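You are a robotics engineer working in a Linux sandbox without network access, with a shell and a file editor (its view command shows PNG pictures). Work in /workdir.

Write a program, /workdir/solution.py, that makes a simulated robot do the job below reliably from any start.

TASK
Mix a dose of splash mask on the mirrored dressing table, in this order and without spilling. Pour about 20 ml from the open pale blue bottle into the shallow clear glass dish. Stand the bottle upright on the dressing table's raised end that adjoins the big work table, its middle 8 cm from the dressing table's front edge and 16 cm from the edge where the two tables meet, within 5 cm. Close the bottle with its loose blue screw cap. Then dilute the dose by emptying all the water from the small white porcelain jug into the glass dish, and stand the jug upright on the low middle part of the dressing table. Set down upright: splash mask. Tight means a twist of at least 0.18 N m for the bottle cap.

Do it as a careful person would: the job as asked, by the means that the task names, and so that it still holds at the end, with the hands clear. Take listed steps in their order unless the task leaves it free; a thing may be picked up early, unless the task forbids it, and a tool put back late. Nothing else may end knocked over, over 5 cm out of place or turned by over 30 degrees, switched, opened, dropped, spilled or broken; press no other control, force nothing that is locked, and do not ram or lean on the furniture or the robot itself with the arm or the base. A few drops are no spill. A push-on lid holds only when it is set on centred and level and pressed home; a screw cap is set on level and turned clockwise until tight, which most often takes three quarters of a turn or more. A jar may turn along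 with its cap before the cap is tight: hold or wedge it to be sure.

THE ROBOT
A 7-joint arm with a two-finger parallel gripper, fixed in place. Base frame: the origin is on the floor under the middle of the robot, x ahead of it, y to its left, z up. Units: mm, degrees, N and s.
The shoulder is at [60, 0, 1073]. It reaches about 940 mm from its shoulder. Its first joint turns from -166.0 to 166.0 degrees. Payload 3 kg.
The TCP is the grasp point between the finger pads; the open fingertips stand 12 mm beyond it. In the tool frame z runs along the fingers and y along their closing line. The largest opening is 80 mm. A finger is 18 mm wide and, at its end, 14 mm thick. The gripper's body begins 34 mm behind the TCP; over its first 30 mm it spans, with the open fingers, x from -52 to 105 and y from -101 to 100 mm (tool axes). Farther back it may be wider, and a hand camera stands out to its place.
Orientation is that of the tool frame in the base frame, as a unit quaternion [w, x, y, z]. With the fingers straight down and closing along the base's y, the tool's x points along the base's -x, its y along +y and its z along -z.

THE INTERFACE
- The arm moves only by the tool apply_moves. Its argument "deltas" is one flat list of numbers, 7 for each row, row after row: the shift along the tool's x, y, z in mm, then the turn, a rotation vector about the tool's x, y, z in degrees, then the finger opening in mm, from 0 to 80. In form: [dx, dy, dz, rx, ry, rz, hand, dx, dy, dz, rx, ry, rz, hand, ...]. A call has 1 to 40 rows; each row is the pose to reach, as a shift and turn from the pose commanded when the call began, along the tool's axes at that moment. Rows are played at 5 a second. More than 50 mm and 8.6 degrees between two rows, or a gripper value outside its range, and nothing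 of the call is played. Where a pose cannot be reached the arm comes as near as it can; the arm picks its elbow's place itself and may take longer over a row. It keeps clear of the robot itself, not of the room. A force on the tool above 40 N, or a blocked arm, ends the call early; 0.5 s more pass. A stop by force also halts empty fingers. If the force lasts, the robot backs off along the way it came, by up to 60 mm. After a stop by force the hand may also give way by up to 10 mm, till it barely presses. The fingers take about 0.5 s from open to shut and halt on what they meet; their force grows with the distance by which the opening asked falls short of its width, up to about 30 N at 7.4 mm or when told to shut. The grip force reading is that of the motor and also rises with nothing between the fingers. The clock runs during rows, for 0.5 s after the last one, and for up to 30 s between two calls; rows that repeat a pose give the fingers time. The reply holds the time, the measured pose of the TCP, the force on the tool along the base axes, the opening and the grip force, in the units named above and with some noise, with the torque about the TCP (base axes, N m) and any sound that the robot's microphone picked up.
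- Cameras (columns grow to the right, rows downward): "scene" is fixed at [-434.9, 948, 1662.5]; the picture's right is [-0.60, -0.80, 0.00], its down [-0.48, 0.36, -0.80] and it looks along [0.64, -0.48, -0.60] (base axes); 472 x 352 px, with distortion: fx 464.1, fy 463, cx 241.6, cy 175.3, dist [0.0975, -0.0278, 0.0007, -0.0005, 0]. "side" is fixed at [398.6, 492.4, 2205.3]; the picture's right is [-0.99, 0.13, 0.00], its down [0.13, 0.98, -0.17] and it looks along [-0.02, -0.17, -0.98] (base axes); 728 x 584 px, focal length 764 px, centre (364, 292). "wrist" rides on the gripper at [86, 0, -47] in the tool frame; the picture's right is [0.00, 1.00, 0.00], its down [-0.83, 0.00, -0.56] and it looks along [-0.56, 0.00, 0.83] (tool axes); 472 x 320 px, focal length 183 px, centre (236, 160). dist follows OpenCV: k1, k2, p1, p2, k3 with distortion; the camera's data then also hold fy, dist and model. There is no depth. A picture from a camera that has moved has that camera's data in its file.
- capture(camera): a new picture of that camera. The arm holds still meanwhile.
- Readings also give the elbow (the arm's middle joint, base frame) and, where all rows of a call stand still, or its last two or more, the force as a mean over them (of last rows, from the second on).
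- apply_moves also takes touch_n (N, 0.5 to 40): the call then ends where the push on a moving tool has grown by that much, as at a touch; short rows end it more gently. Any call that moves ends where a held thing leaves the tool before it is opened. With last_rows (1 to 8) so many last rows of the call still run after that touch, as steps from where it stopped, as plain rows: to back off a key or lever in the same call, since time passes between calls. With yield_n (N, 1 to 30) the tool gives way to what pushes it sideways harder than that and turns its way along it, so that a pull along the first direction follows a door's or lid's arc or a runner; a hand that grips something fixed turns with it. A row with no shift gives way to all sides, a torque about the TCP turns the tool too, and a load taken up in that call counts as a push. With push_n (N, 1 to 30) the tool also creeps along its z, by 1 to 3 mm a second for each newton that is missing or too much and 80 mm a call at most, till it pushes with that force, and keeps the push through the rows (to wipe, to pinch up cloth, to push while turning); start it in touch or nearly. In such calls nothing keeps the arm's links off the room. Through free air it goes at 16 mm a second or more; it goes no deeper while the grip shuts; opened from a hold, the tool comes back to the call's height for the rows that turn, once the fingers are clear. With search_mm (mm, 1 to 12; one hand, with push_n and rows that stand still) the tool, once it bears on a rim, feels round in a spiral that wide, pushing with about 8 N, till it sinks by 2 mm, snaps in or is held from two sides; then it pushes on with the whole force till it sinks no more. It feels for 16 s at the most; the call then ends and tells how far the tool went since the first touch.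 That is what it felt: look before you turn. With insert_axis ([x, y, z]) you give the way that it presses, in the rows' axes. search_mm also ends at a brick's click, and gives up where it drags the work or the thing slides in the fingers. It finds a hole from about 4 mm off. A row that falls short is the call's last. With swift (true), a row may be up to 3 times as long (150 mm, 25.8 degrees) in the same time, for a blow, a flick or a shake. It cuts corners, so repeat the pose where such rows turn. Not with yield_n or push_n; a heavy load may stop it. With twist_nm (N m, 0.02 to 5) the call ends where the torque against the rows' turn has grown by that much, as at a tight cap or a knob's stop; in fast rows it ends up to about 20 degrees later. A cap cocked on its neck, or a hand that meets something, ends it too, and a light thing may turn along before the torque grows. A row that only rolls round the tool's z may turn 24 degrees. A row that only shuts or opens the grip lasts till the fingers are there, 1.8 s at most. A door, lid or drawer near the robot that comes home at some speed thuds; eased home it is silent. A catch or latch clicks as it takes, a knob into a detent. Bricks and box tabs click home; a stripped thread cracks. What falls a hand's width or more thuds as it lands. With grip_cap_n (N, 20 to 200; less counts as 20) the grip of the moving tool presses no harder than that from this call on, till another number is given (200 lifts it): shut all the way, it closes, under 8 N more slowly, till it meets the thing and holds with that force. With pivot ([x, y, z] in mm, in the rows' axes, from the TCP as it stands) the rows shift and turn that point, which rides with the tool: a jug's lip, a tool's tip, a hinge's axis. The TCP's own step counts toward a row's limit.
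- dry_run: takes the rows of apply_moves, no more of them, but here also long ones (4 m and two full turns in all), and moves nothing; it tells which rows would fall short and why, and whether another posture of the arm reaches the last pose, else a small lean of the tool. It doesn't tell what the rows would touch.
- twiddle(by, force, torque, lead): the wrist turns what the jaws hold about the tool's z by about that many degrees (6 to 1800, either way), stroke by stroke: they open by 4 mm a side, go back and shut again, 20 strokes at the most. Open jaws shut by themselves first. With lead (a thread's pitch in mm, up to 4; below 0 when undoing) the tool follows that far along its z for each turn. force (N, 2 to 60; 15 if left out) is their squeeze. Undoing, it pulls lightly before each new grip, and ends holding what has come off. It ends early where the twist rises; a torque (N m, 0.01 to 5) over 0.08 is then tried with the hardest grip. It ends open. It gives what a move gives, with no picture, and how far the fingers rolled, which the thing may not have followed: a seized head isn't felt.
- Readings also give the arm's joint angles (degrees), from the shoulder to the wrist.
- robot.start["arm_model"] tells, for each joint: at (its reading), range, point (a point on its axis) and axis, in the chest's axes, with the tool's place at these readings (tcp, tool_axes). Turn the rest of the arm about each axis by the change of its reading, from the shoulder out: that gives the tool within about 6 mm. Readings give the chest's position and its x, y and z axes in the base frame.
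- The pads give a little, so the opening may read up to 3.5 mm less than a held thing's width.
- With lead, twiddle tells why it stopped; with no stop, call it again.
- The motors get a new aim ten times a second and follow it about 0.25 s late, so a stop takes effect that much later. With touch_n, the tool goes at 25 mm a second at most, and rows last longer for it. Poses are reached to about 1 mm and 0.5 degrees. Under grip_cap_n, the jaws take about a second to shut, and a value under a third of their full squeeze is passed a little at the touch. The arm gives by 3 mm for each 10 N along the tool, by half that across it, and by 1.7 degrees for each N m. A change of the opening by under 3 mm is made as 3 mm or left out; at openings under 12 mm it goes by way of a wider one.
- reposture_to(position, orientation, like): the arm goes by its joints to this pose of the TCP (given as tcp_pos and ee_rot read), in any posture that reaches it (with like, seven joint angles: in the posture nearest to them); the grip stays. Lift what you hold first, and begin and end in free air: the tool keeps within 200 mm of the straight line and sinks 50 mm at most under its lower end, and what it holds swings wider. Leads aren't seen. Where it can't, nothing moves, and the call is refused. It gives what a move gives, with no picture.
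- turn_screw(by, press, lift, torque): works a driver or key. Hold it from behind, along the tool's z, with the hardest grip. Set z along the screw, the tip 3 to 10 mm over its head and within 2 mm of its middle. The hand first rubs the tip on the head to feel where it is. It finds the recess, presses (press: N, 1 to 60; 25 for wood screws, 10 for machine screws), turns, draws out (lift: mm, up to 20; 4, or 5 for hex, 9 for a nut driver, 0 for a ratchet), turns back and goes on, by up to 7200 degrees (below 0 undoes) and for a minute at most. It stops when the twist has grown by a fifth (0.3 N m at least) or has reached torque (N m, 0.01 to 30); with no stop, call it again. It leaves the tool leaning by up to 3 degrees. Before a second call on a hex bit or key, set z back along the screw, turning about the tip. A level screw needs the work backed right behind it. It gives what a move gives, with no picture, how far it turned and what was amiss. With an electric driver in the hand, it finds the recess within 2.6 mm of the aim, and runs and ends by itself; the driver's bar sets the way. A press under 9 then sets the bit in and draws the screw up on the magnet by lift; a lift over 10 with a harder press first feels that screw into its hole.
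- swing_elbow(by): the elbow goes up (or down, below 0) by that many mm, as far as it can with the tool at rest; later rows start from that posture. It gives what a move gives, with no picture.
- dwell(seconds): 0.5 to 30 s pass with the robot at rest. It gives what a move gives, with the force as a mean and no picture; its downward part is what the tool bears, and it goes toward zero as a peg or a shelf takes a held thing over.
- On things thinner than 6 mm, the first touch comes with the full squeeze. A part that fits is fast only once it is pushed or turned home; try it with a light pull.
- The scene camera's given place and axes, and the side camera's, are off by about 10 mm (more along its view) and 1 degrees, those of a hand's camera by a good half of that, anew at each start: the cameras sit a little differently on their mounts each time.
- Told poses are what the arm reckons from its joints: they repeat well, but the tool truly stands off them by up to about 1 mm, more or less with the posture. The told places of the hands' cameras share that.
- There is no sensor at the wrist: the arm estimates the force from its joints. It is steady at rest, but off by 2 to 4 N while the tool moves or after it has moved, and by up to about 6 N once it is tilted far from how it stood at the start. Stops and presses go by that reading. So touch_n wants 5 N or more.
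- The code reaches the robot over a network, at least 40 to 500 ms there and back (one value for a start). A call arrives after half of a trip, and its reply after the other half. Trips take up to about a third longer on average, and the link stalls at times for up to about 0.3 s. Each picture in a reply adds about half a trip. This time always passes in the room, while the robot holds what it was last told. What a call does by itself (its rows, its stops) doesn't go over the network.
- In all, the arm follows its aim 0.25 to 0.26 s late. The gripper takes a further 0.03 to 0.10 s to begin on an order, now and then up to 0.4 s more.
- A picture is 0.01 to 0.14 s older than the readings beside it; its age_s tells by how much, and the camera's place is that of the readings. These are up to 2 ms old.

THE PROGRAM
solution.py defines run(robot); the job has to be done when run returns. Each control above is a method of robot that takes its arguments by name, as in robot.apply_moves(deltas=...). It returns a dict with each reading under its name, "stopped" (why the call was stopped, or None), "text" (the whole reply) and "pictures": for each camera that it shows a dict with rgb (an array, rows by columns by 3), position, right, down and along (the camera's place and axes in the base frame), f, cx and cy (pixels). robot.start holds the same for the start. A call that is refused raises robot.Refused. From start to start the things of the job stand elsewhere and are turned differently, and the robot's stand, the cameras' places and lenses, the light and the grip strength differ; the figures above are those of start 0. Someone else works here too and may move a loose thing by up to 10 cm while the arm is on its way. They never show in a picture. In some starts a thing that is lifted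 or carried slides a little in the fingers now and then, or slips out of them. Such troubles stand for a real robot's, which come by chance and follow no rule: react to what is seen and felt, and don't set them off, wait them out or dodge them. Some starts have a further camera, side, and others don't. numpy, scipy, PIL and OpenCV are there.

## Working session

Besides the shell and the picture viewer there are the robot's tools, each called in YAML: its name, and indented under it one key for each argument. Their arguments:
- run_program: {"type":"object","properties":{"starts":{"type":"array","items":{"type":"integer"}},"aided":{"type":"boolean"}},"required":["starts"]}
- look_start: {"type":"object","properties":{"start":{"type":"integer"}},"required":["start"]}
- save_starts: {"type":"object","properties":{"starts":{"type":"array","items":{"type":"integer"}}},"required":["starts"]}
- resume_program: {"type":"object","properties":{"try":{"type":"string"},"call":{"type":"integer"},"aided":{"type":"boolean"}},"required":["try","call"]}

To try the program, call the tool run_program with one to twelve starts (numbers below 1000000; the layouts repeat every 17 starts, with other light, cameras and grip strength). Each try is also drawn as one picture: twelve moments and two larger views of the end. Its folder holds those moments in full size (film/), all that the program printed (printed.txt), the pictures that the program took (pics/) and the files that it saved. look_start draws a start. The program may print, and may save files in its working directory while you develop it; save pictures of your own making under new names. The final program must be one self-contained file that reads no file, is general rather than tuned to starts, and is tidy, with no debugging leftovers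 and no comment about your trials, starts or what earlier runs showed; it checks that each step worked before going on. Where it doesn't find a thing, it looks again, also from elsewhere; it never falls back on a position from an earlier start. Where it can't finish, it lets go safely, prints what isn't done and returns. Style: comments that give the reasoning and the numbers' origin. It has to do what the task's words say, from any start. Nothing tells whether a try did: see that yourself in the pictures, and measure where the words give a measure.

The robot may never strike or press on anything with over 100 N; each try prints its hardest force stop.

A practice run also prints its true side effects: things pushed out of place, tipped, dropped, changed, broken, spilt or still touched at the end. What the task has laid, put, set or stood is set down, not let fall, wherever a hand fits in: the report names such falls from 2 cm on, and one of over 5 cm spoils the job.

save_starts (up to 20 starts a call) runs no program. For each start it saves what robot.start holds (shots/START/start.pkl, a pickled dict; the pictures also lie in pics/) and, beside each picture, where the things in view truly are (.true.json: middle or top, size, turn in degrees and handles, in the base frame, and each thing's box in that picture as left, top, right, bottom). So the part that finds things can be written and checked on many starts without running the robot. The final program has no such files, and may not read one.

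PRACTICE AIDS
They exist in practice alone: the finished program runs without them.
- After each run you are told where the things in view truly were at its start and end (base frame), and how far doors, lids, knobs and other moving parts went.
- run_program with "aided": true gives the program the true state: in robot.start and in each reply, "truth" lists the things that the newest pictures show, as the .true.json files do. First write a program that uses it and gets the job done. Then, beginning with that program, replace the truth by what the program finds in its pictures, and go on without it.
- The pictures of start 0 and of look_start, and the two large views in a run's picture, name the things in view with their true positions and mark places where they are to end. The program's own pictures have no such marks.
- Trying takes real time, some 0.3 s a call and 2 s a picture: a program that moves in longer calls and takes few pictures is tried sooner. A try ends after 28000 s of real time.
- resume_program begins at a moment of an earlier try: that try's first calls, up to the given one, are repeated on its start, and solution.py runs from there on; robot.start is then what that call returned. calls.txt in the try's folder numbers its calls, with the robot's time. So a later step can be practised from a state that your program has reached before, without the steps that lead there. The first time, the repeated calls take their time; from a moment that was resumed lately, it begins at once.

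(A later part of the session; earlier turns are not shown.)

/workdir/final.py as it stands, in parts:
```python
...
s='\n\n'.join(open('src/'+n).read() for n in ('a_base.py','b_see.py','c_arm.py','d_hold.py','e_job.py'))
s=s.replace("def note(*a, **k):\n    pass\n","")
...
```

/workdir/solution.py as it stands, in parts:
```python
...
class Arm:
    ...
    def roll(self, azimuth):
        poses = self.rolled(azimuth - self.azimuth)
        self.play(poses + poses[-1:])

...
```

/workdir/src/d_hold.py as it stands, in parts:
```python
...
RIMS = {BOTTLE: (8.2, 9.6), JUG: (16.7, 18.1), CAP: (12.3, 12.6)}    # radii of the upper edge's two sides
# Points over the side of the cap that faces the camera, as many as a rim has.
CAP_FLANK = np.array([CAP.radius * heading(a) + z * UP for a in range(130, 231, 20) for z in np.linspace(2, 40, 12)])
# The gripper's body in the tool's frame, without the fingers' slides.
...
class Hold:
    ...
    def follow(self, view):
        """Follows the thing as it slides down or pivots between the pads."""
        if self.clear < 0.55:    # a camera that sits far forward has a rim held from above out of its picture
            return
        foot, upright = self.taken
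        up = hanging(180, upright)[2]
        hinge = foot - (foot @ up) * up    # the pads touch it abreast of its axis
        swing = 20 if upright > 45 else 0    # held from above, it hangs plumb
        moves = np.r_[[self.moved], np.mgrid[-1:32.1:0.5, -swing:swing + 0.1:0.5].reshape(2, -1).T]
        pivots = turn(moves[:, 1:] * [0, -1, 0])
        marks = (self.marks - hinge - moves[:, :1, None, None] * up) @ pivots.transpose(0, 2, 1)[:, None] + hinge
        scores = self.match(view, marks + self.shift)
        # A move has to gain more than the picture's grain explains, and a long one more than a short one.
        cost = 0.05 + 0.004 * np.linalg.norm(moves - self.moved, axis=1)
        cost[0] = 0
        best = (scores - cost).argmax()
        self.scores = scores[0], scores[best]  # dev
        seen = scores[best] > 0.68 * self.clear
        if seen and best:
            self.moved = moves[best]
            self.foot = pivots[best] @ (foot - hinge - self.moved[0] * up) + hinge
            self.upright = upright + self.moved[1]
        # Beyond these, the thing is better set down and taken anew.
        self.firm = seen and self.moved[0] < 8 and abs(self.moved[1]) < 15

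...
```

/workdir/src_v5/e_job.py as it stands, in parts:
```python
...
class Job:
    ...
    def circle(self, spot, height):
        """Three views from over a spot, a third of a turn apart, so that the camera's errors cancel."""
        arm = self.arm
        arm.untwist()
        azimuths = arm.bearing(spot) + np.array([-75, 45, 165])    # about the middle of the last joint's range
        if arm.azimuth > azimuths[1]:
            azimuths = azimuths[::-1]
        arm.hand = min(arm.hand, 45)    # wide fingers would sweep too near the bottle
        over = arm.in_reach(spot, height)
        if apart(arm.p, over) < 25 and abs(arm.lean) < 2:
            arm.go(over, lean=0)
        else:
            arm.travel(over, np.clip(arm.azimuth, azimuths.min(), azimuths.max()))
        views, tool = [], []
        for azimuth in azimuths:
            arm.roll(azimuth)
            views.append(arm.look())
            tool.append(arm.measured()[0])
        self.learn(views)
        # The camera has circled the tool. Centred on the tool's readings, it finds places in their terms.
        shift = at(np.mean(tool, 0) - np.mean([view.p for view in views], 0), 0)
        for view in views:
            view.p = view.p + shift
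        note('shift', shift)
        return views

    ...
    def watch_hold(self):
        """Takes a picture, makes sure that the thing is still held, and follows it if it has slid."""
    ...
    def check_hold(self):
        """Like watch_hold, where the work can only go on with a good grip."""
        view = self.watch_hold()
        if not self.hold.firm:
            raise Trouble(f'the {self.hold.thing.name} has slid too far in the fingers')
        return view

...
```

```bash
cd /workdir && cat src/b_see.py; ls runs | tail -30
```

```text
from a_base import *
# ---------------------------------------------------------------------------------------- seeing

WEIGHTS = np.float32([1, 2, 2])    # of a view's three tones: at an edge, colour changes half as much as brightness


class View:
    """A picture of the hand camera, and the mapping between its pixels and the room."""

    def __init__(self, picture):
        self.rgb = picture['rgb']
        self.f = picture['f']
        self.centre = np.array([picture['cx'], picture['cy']]) - 0.5
        u, _, vt = np.linalg.svd(np.array([picture['right'], picture['down'], picture['along']]).T)
        self.told = np.array(picture['position'], float), u @ vt
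        self.p, self.R = self.told
        # Brightness, green less red and blue less green. As logarithms, their differences
        # depend neither on the exposure nor on the colour cast.
        r, g, b = np.log(cv2.GaussianBlur(self.rgb.astype(np.float32), (0, 0), 0.6) + 30).transpose(2, 0, 1)
        self.tones = np.dstack([(r + g + b) / 3, g - r, b - g])
        # The fingers fill the lowest third of the picture.
        self.free = np.ones(r.shape, np.float32)
        self.free[215:] = 0

    def place(self, mount, origin=np.zeros(3), axes=np.eye(3)):
        """Corrects the told pose by the mount's error and puts it into the given frame."""
        p, R = self.told
        self.p, self.R = axes.T @ (p + R @ mount[:3] - origin), axes.T @ R @ turn(mount[3:])
        return self

    def pixels(self, points):
        q = (points - self.p) @ self.R
        return q[..., :2] / np.maximum(q[..., 2:], 1e-3) * self.f + self.centre

    def rays(self, pixels):
        d = np.c_[(pixels - self.centre) / self.f, np.ones(len(pixels))] @ self.R.T
        return d / np.linalg.norm(d, axis=1, keepdims=True)

    def tones_at(self, pixels):
        return cv2.remap(self.tones, pixels.astype(np.float32), None, cv2.INTER_LINEAR, borderMode=cv2.BORDER_REPLICATE)

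    def sample(self, points):
        """Tones at a two-dimensional array of points, and which of them the picture shows."""
        uv = self.pixels(points).astype(np.float32)
        return self.tones_at(uv), cv2.remap(self.free, uv, None, cv2.INTER_LINEAR)


class Calibration:
    """Finds how the hand camera sits on its mount: a shift and a turn in its own axes.

    The arm's poses are exact, so the right mount is the one under which the two rays to each
    feature that two pictures share do meet.
    """

    def __init__(self):
        self.marks, self.pairs, self.mount = [], [], np.zeros(6)

    def add(self, view):
        # Features match best when each picture is first redrawn as if taken straight down.
        view.place(self.mount)
        f, size = 200, 640
        level = np.array([[f, 0, -size / 2], [0, -f, -size / 2], [0, 0, -1.0]])
        lens = np.array([[view.f, 0, view.centre[0]], [0, view.f, view.centre[1]], [0, 0, 1]])
        warp = level @ view.R @ np.linalg.inv(lens)
        grey = cv2.warpPerspective(cv2.cvtColor(view.rgb, cv2.COLOR_RGB2GRAY), warp, (size, size),
                                   flags=cv2.INTER_CUBIC, borderMode=cv2.BORDER_REPLICATE)
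        shown = cv2.erode(cv2.warpPerspective(view.free, warp, (size, size)).astype(np.uint8), np.ones((7, 7)))
        sift = cv2.SIFT_create(contrastThreshold=0.015, enable_precise_upscale=True)
        points, codes = sift.detectAndCompute(grey, shown)
        if len(points) < 20:
            return
        pixels = cv2.perspectiveTransform(np.array([[point.pt for point in points]]), np.linalg.inv(warp))[0]
        angles = np.array([point.angle for point in points])
        codes = np.sqrt(codes / codes.sum(1, keepdims=True))
        for other, its_pixels, its_angles, its_codes in self.marks:
            if np.linalg.norm(view.p - other.place(self.mount).p) < 40:
                continue
            # In the redrawn pictures a feature keeps its direction.
            alike = (abs((angles[:, None] - its_angles + 180) % 360 - 180) < 25).astype(np.uint8)
            found = [two[0] for two in cv2.BFMatcher().knnMatch(codes, its_codes, k=2, mask=alike)
                     if len(two) == 2 and two[0].distance < 0.75 * two[1].distance]
            if len(found) < 8:
                continue
            here, there = pixels[[m.queryIdx for m in found]], its_pixels[[m.trainIdx for m in found]]
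            near = abs(self.miss(view, other, here, there)) < 15    # more than the mount's error explains
            if near.sum() >= 8:
                self.pairs.append((view, other, here[near], there[near]))
        self.marks.append((view, pixels, angles, codes))

    @staticmethod
    def miss(a, b, in_a, in_b):
        """By how many pixels matched rays pass each other."""
        rays_a, rays_b, base = a.rays(in_a), b.rays(in_b), (b.p - a.p) / np.linalg.norm(b.p - a.p)
        across_a, across_b = np.cross(base, rays_a), np.cross(base, rays_b)
        return a.f * (across_a * rays_b).sum(1) / np.sqrt((across_a ** 2 + across_b ** 2).sum(1) + 1e-6)

    def solve(self):
        spread = np.array([6, 6, 12, 0.6, 0.6, 0.6])    # the mount's stated error

        def misses(mount):
            for view, *_ in self.marks:
                view.place(mount)
            return np.concatenate([self.miss(*pair) for pair in self.pairs] + [0.3 * mount / spread])

        for pixels in (3, 1, 0.4):    # ever stricter, so that false matches drop out
            self.mount = least_squares(misses, self.mount, bounds=(-4 * spread, 4 * spread), loss='cauchy',
                                       f_scale=pixels, x_scale=spread, xtol=1e-4).x
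        return self.mount


def find_table(views):
    """Match (0 to 1), yaw and corner of the two tables: an L of greenish glass over a wooden floor."""
    step = 10
    grid = np.arange(-1200, 1200, step)
    green, seen = 0, 0
    for view in views:
        tones, shown = view.sample(plane(grid, grid, HIGH))
        green, seen = green + shown * tones[..., 1], seen + shown
    green = green / np.maximum(seen, 1e-3)
    shown = (seen > 0.5).astype(np.float32)
    around = cv2.blur(green * shown, (25, 25)) / (cv2.blur(shown, (25, 25)) + 1e-3)
    greener = shown * np.tanh((green - around) / 0.015)
    # The pattern is a 60 mm band on either side of the dressing table's front (1100 long)
    # and of the work table's end, which stands out from it by 340.
    x, y, _ = (plane(np.arange(-400, 80, step), np.arange(-1100, 400, step), 0) + step / 2).transpose(2, 0, 1)
    inside = np.maximum(x, np.minimum(y, x + 340))
    outline = (np.sign(inside) * (abs(inside) < 60)).astype(np.float32)
    best = (-np.inf,)
    for yaw in range(-180, 180, 2):
        axes = turn([0, 0, yaw])
        index = ((plane(grid, grid, 0) @ axes.T)[..., 1::-1] - grid[0]) / step
        turned = cv2.remap(greener, index.astype(np.float32), None, cv2.INTER_LINEAR)
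        score = cv2.filter2D(turned, -1, outline / abs(outline).sum(), anchor=(1100 // step, 400 // step),
                             borderType=cv2.BORDER_CONSTANT)
        i, j = np.unravel_index(score.argmax(), score.shape)
        if score[i, j] > best[0]:
            best = score[i, j], yaw, axes @ [grid[i] - step / 2, grid[j] - step / 2, 0]
    return best


def edge_offset(views, lines, across):
    """By how much parallel lines at the height of the raised tops lie off the edges that the views show.

    Edges at other heights, such as the foot of a panel, shift from view to view and so drop out.
    """
    offsets, profile = np.arange(-60, 61.0), 0
    for a, b in lines:
        points = np.linspace(at(a, HIGH), at(b, HIGH), 50) + offsets[:, None, None] * across
        sharp, seen = 0, 0
        for view in views:
            (one, shown), (other, _) = view.sample(points + 1.5 * across), view.sample(points - 1.5 * across)
            change = np.tanh((one - other) * WEIGHTS / 0.06) * shown[..., None]
            sharp = sharp + np.linalg.norm(change.mean(1), axis=1)
            seen = seen + shown.mean(1)
        profile = profile + sharp / np.maximum(seen, 1)
    return offsets[gaussian_filter1d(profile, 2.5).argmax()]


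def fit_table(views):
    """Turn and shift that lay the table's frame on the fronts of the raised ends, the seam and the steps."""
    near, far = (edge_offset(views, [((0, y + 110), (0, y - 110))], heading(0)) for y in (-120, -980))
    crosswise = [((-320, 0), (-10, 0))] + [((10, y), (140, y)) for y in (0, NEAR_STEP, FAR_STEP)]
    y = edge_offset(views, crosswise, heading(90))
    slope = (far - near) / (980 - 120)
    return np.degrees(slope), np.array([near - 120 * slope, y, 0])


def round_kernel(xs, ys, radius, width, waves):
    """A ring with so many complex waves round it, the grid widened for it, and the slice back."""
    step = xs[1] - xs[0]
    n = int(radius / step) + 4
    x, y, _ = plane(*[np.arange(-n, n + 1) * step] * 2, 0).transpose(2, 0, 1)
    ring = np.exp(-0.5 * ((np.hypot(x, y) - radius) / width) ** 2)
    return ((ring / ring.sum() * np.exp(1j * waves * np.arctan2(y, x))).astype(np.complex64),
            [np.arange(-n, len(v) + n) * step + v[0] for v in (xs, ys)], np.s_[n:-n, n:-n])


def ring_map(views, xs, ys, z, radius):
    """For each centre on a grid, how well (up to 1) edges follow a level circle in all views.

    Mirror images and things at other heights shift from view to view, and so drop out.
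    """
    step = xs[1] - xs[0]
    ring, wide, back = round_kernel(xs, ys, radius, 0.6 * step, 2)
    total, seen = 0, 0
    for view in views:
        tones, shown = view.sample(plane(*wide, z))
        shown = cv2.erode(shown, np.ones((3, 3)))
        gx, gy = np.gradient(tones * WEIGHTS, axis=(0, 1))
        # Squaring the gradient makes dark-to-light and light-to-dark count alike.
        edge = ((gx + 1j * gy) ** 2).sum(2) * shown / ((gx ** 2 + gy ** 2).sum(2) + (0.012 * step) ** 2)
        edge = edge.astype(np.complex64)
        total = total + cv2.filter2D(edge.real, -1, ring.real) + cv2.filter2D(edge.imag, -1, ring.imag)
        seen = seen + cv2.filter2D(shown, -1, abs(ring))
    return (total / np.maximum(seen, min(2, len(views))))[back]


def dish_map(views, xs, ys):
    """The clear dish shows by the 30 beads round its rim, and by the circles of rim and foot."""
    step = xs[1] - xs[0]
    beads, wide, back = round_kernel(xs, ys, DISH.radius, 0.8, 30)
    spots, seen = 0, 0
    for view in views:
        tones, shown = view.sample(plane(*wide, DISH.top))
        fine, coarse = (cv2.GaussianBlur(tones[..., 0], (0, 0), mm / step) for mm in (0.7, 1.5))
        detail = fine - coarse
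        spots = spots + shown * detail / np.sqrt(cv2.GaussianBlur(detail ** 2, (0, 0), 3 / step) + 0.012 ** 2)
        seen = seen + shown
    spots = (spots / np.sqrt(np.maximum(seen, 1))).astype(np.float32)
    beaded = np.hypot(cv2.filter2D(spots, -1, beads.real), cv2.filter2D(spots, -1, beads.imag))[back]
    # The foot shows as two circles, 23 and 26 in radius, which are fainter than the rim.
    circles = sum(weight * ring_map(views, xs, ys, z, radius) for weight, z, radius in (
        (1, DISH.top, DISH.radius), (0.5, LOW + 3, 23), (0.5, LOW + 2, 26)))
    return cv2.GaussianBlur(beaded, (0, 0), 0.7) * np.maximum(circles, 0)


def search(views, thing, around=None, reach=0):
    """The best place for a thing in its region, or within reach of a place, and the match there."""
    x0, x1, y0, y1 = thing.region
    if around is not None:
        x0, x1 = max(x0, around[0] - reach), min(x1, around[0] + reach)
        y0, y1 = max(y0, around[1] - reach), min(y1, around[1] + reach)
    xs, ys = np.arange(x0, x1 + 2.0), np.arange(y0, y1 + 2.0)
    score = dish_map(views, xs, ys) if thing is DISH else ring_map(views, xs, ys, thing.top, thing.radius)
    i, j = np.unravel_index(score.argmax(), score.shape)
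    return np.array([xs[i], ys[j], thing.ground]), score[i, j]


def ring_score(views, centre, radius, spokes=ROUND):
    """Mean strength (0 to 1) of the edges across one circle."""
    total = 0
    for view in views:
        (inner, outer), _ = view.sample(centre + np.array([radius - 0.5, radius + 0.5])[:, None, None] * spokes)
        change = np.linalg.norm((outer - inner) * WEIGHTS, axis=1)
        total += (change / (change + 0.075)).mean()
    return total / len(views)


def find_handle(views, jug):
    """Azimuth of the jug's handle: a bow, 7 thick, in the colour of the rim and edged on both sides."""
    azimuths = np.arange(-180, 180, 3.0)
    bow = np.array([(28, 76), (33, 73), (36.5, 68), (38, 62), (37.5, 56), (35, 50)])    # radius, height
    points = jug + bow[:, :1, None] * heading(azimuths) + bow[:, 1:, None] * UP
    colour, edges = 0, 0
    for view in views:
        tones, _ = view.sample(points)
        rim = np.median(view.sample(jug + 18.5 * ROUND[None] + 81 * UP)[0][0], 0)
        unlike = (np.linalg.norm((tones - rim)[..., 1:], axis=2) / 0.04
                  + np.maximum(rim[0] - tones[..., 0] - 0.25, 0) / 0.3)
        colour = colour + (1 / (1 + unlike ** 2)).mean(0)
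        across = np.cross(np.gradient(points, axis=0), points - view.p)
        across /= np.linalg.norm(across, axis=2, keepdims=True)
        weaker = np.minimum(*(np.linalg.norm(
            (view.sample(points + 4.5 * side)[0] - view.sample(points + 2 * side)[0]) * WEIGHTS, axis=2)
            for side in (across, -across)))
        edges = edges + (weaker / (weaker + 0.1)).mean(0)
    return azimuths[(colour * edges).argmax()]


def rim_score(view, rings, dark_inside):
    """Mean strength (0 to 1) of the edges across each of several circles, measured in the picture itself."""
    uv = view.pixels(rings)
    outward = (np.roll(uv, 1, -2) - np.roll(uv, -1, -2))[..., ::-1] * [1, -1]
    outward *= 1.5 / np.linalg.norm(outward, axis=-1, keepdims=True)
    step = view.tones_at(uv + outward) - view.tones_at(uv - outward)
    change = np.maximum(step[..., 0], 0) if dark_inside else np.linalg.norm(step * WEIGHTS, axis=-1)
    shown = uv[..., 1] < len(view.rgb) - 3
    return (shown * change / (change + 0.11)).sum(-1) / np.maximum(shown.sum(-1), len(ROUND) / 2)


def find_pool(view, dish):
    """Radius of the milky pool, or None. It is lighter and less green than the glass, and even all over."""
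    def circles(shift, radii):
        return view.sample(at(dish + at(shift, 0), POOL.top) + np.multiply.outer(radii, ROUND))

    def edge(x):
        (inner, outer), shown = circles(x, [x[2] - 0.8, x[2] + 0.8])
        step = np.tanh((inner - outer) @ [1, -4, 0] / 0.2)
        return (step * shown[1]).sum() / max(shown[1].sum(), 30)

    # As its level rises, the pool seems to shift away from the camera.
    start = max(((x, y, r) for x in range(-8, 9, 2) for y in range(-8, 9, 2) for r in np.arange(24, 44.0)), key=edge)
    (x, y, radius), clear = climb(edge, start, 0.5)
    tones, shown = circles((x, y), np.linspace(0.55, 0.85, 6) * radius)
    # From one sample to the next the brightness changes by 1 % in the liquid, and by 10 % in cut glass.
    rough = np.average(abs(np.diff(tones[..., 0])), weights=shown[:, 1:] + 1e-6)
    note('pool', radius, clear, rough)
    return radius if clear > 0.35 and rough < 0.03 else None
035_start50
035_start51
035_start52
036_start1
036_start2
036_start3
036_start5
037_start1
037_start10
037_start5
037_start7
038_start2001
038_start2002
038_start2003
038_start2004
038_start2005
038_start2006
038_start2007
038_start2008
038_start2009
039_start2010
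039_start2011
039_start2012
039_start2013
039_start2014
039_start2015
039_start2016
039_start2017
040_start2011
040_start2014
```

```bash
cd /workdir && python - <<'E'
import re
p='src/e_job.py'; s=open(p).read()
old="""        arm.roll(azimuth)
        self.check_hold()
        # The cap has about"""
new="""        arm.roll(azimuth)
        self.watch_hold()    # if it has slid by now, the neck is the nearest place to set it down
        # The cap has about"""
assert old in s; open(p,'w').write(s.replace(old,new))
p='src/d_hold.py'; s=open(p).read()
old="# Points over the side of the cap that faces the camera, as many as a rim has.\n"
new="# As many points as a rim has, up the cap's near side and on to where the camera sees its top behind them.\n"
assert old in s; s=s.replace(old,new)
old="# a camera that sits far forward has a rim held from above out of its picture"
print(old in s)
open(p,'w').write(s)
E
python final.py && python -m py_compile solution.py && awk 'length>120' solution.py; wc -l solution.py; grep -n "note(\|# dev\|truth\|pickle" solution.py
```

```text
True
1143 solution.py
```

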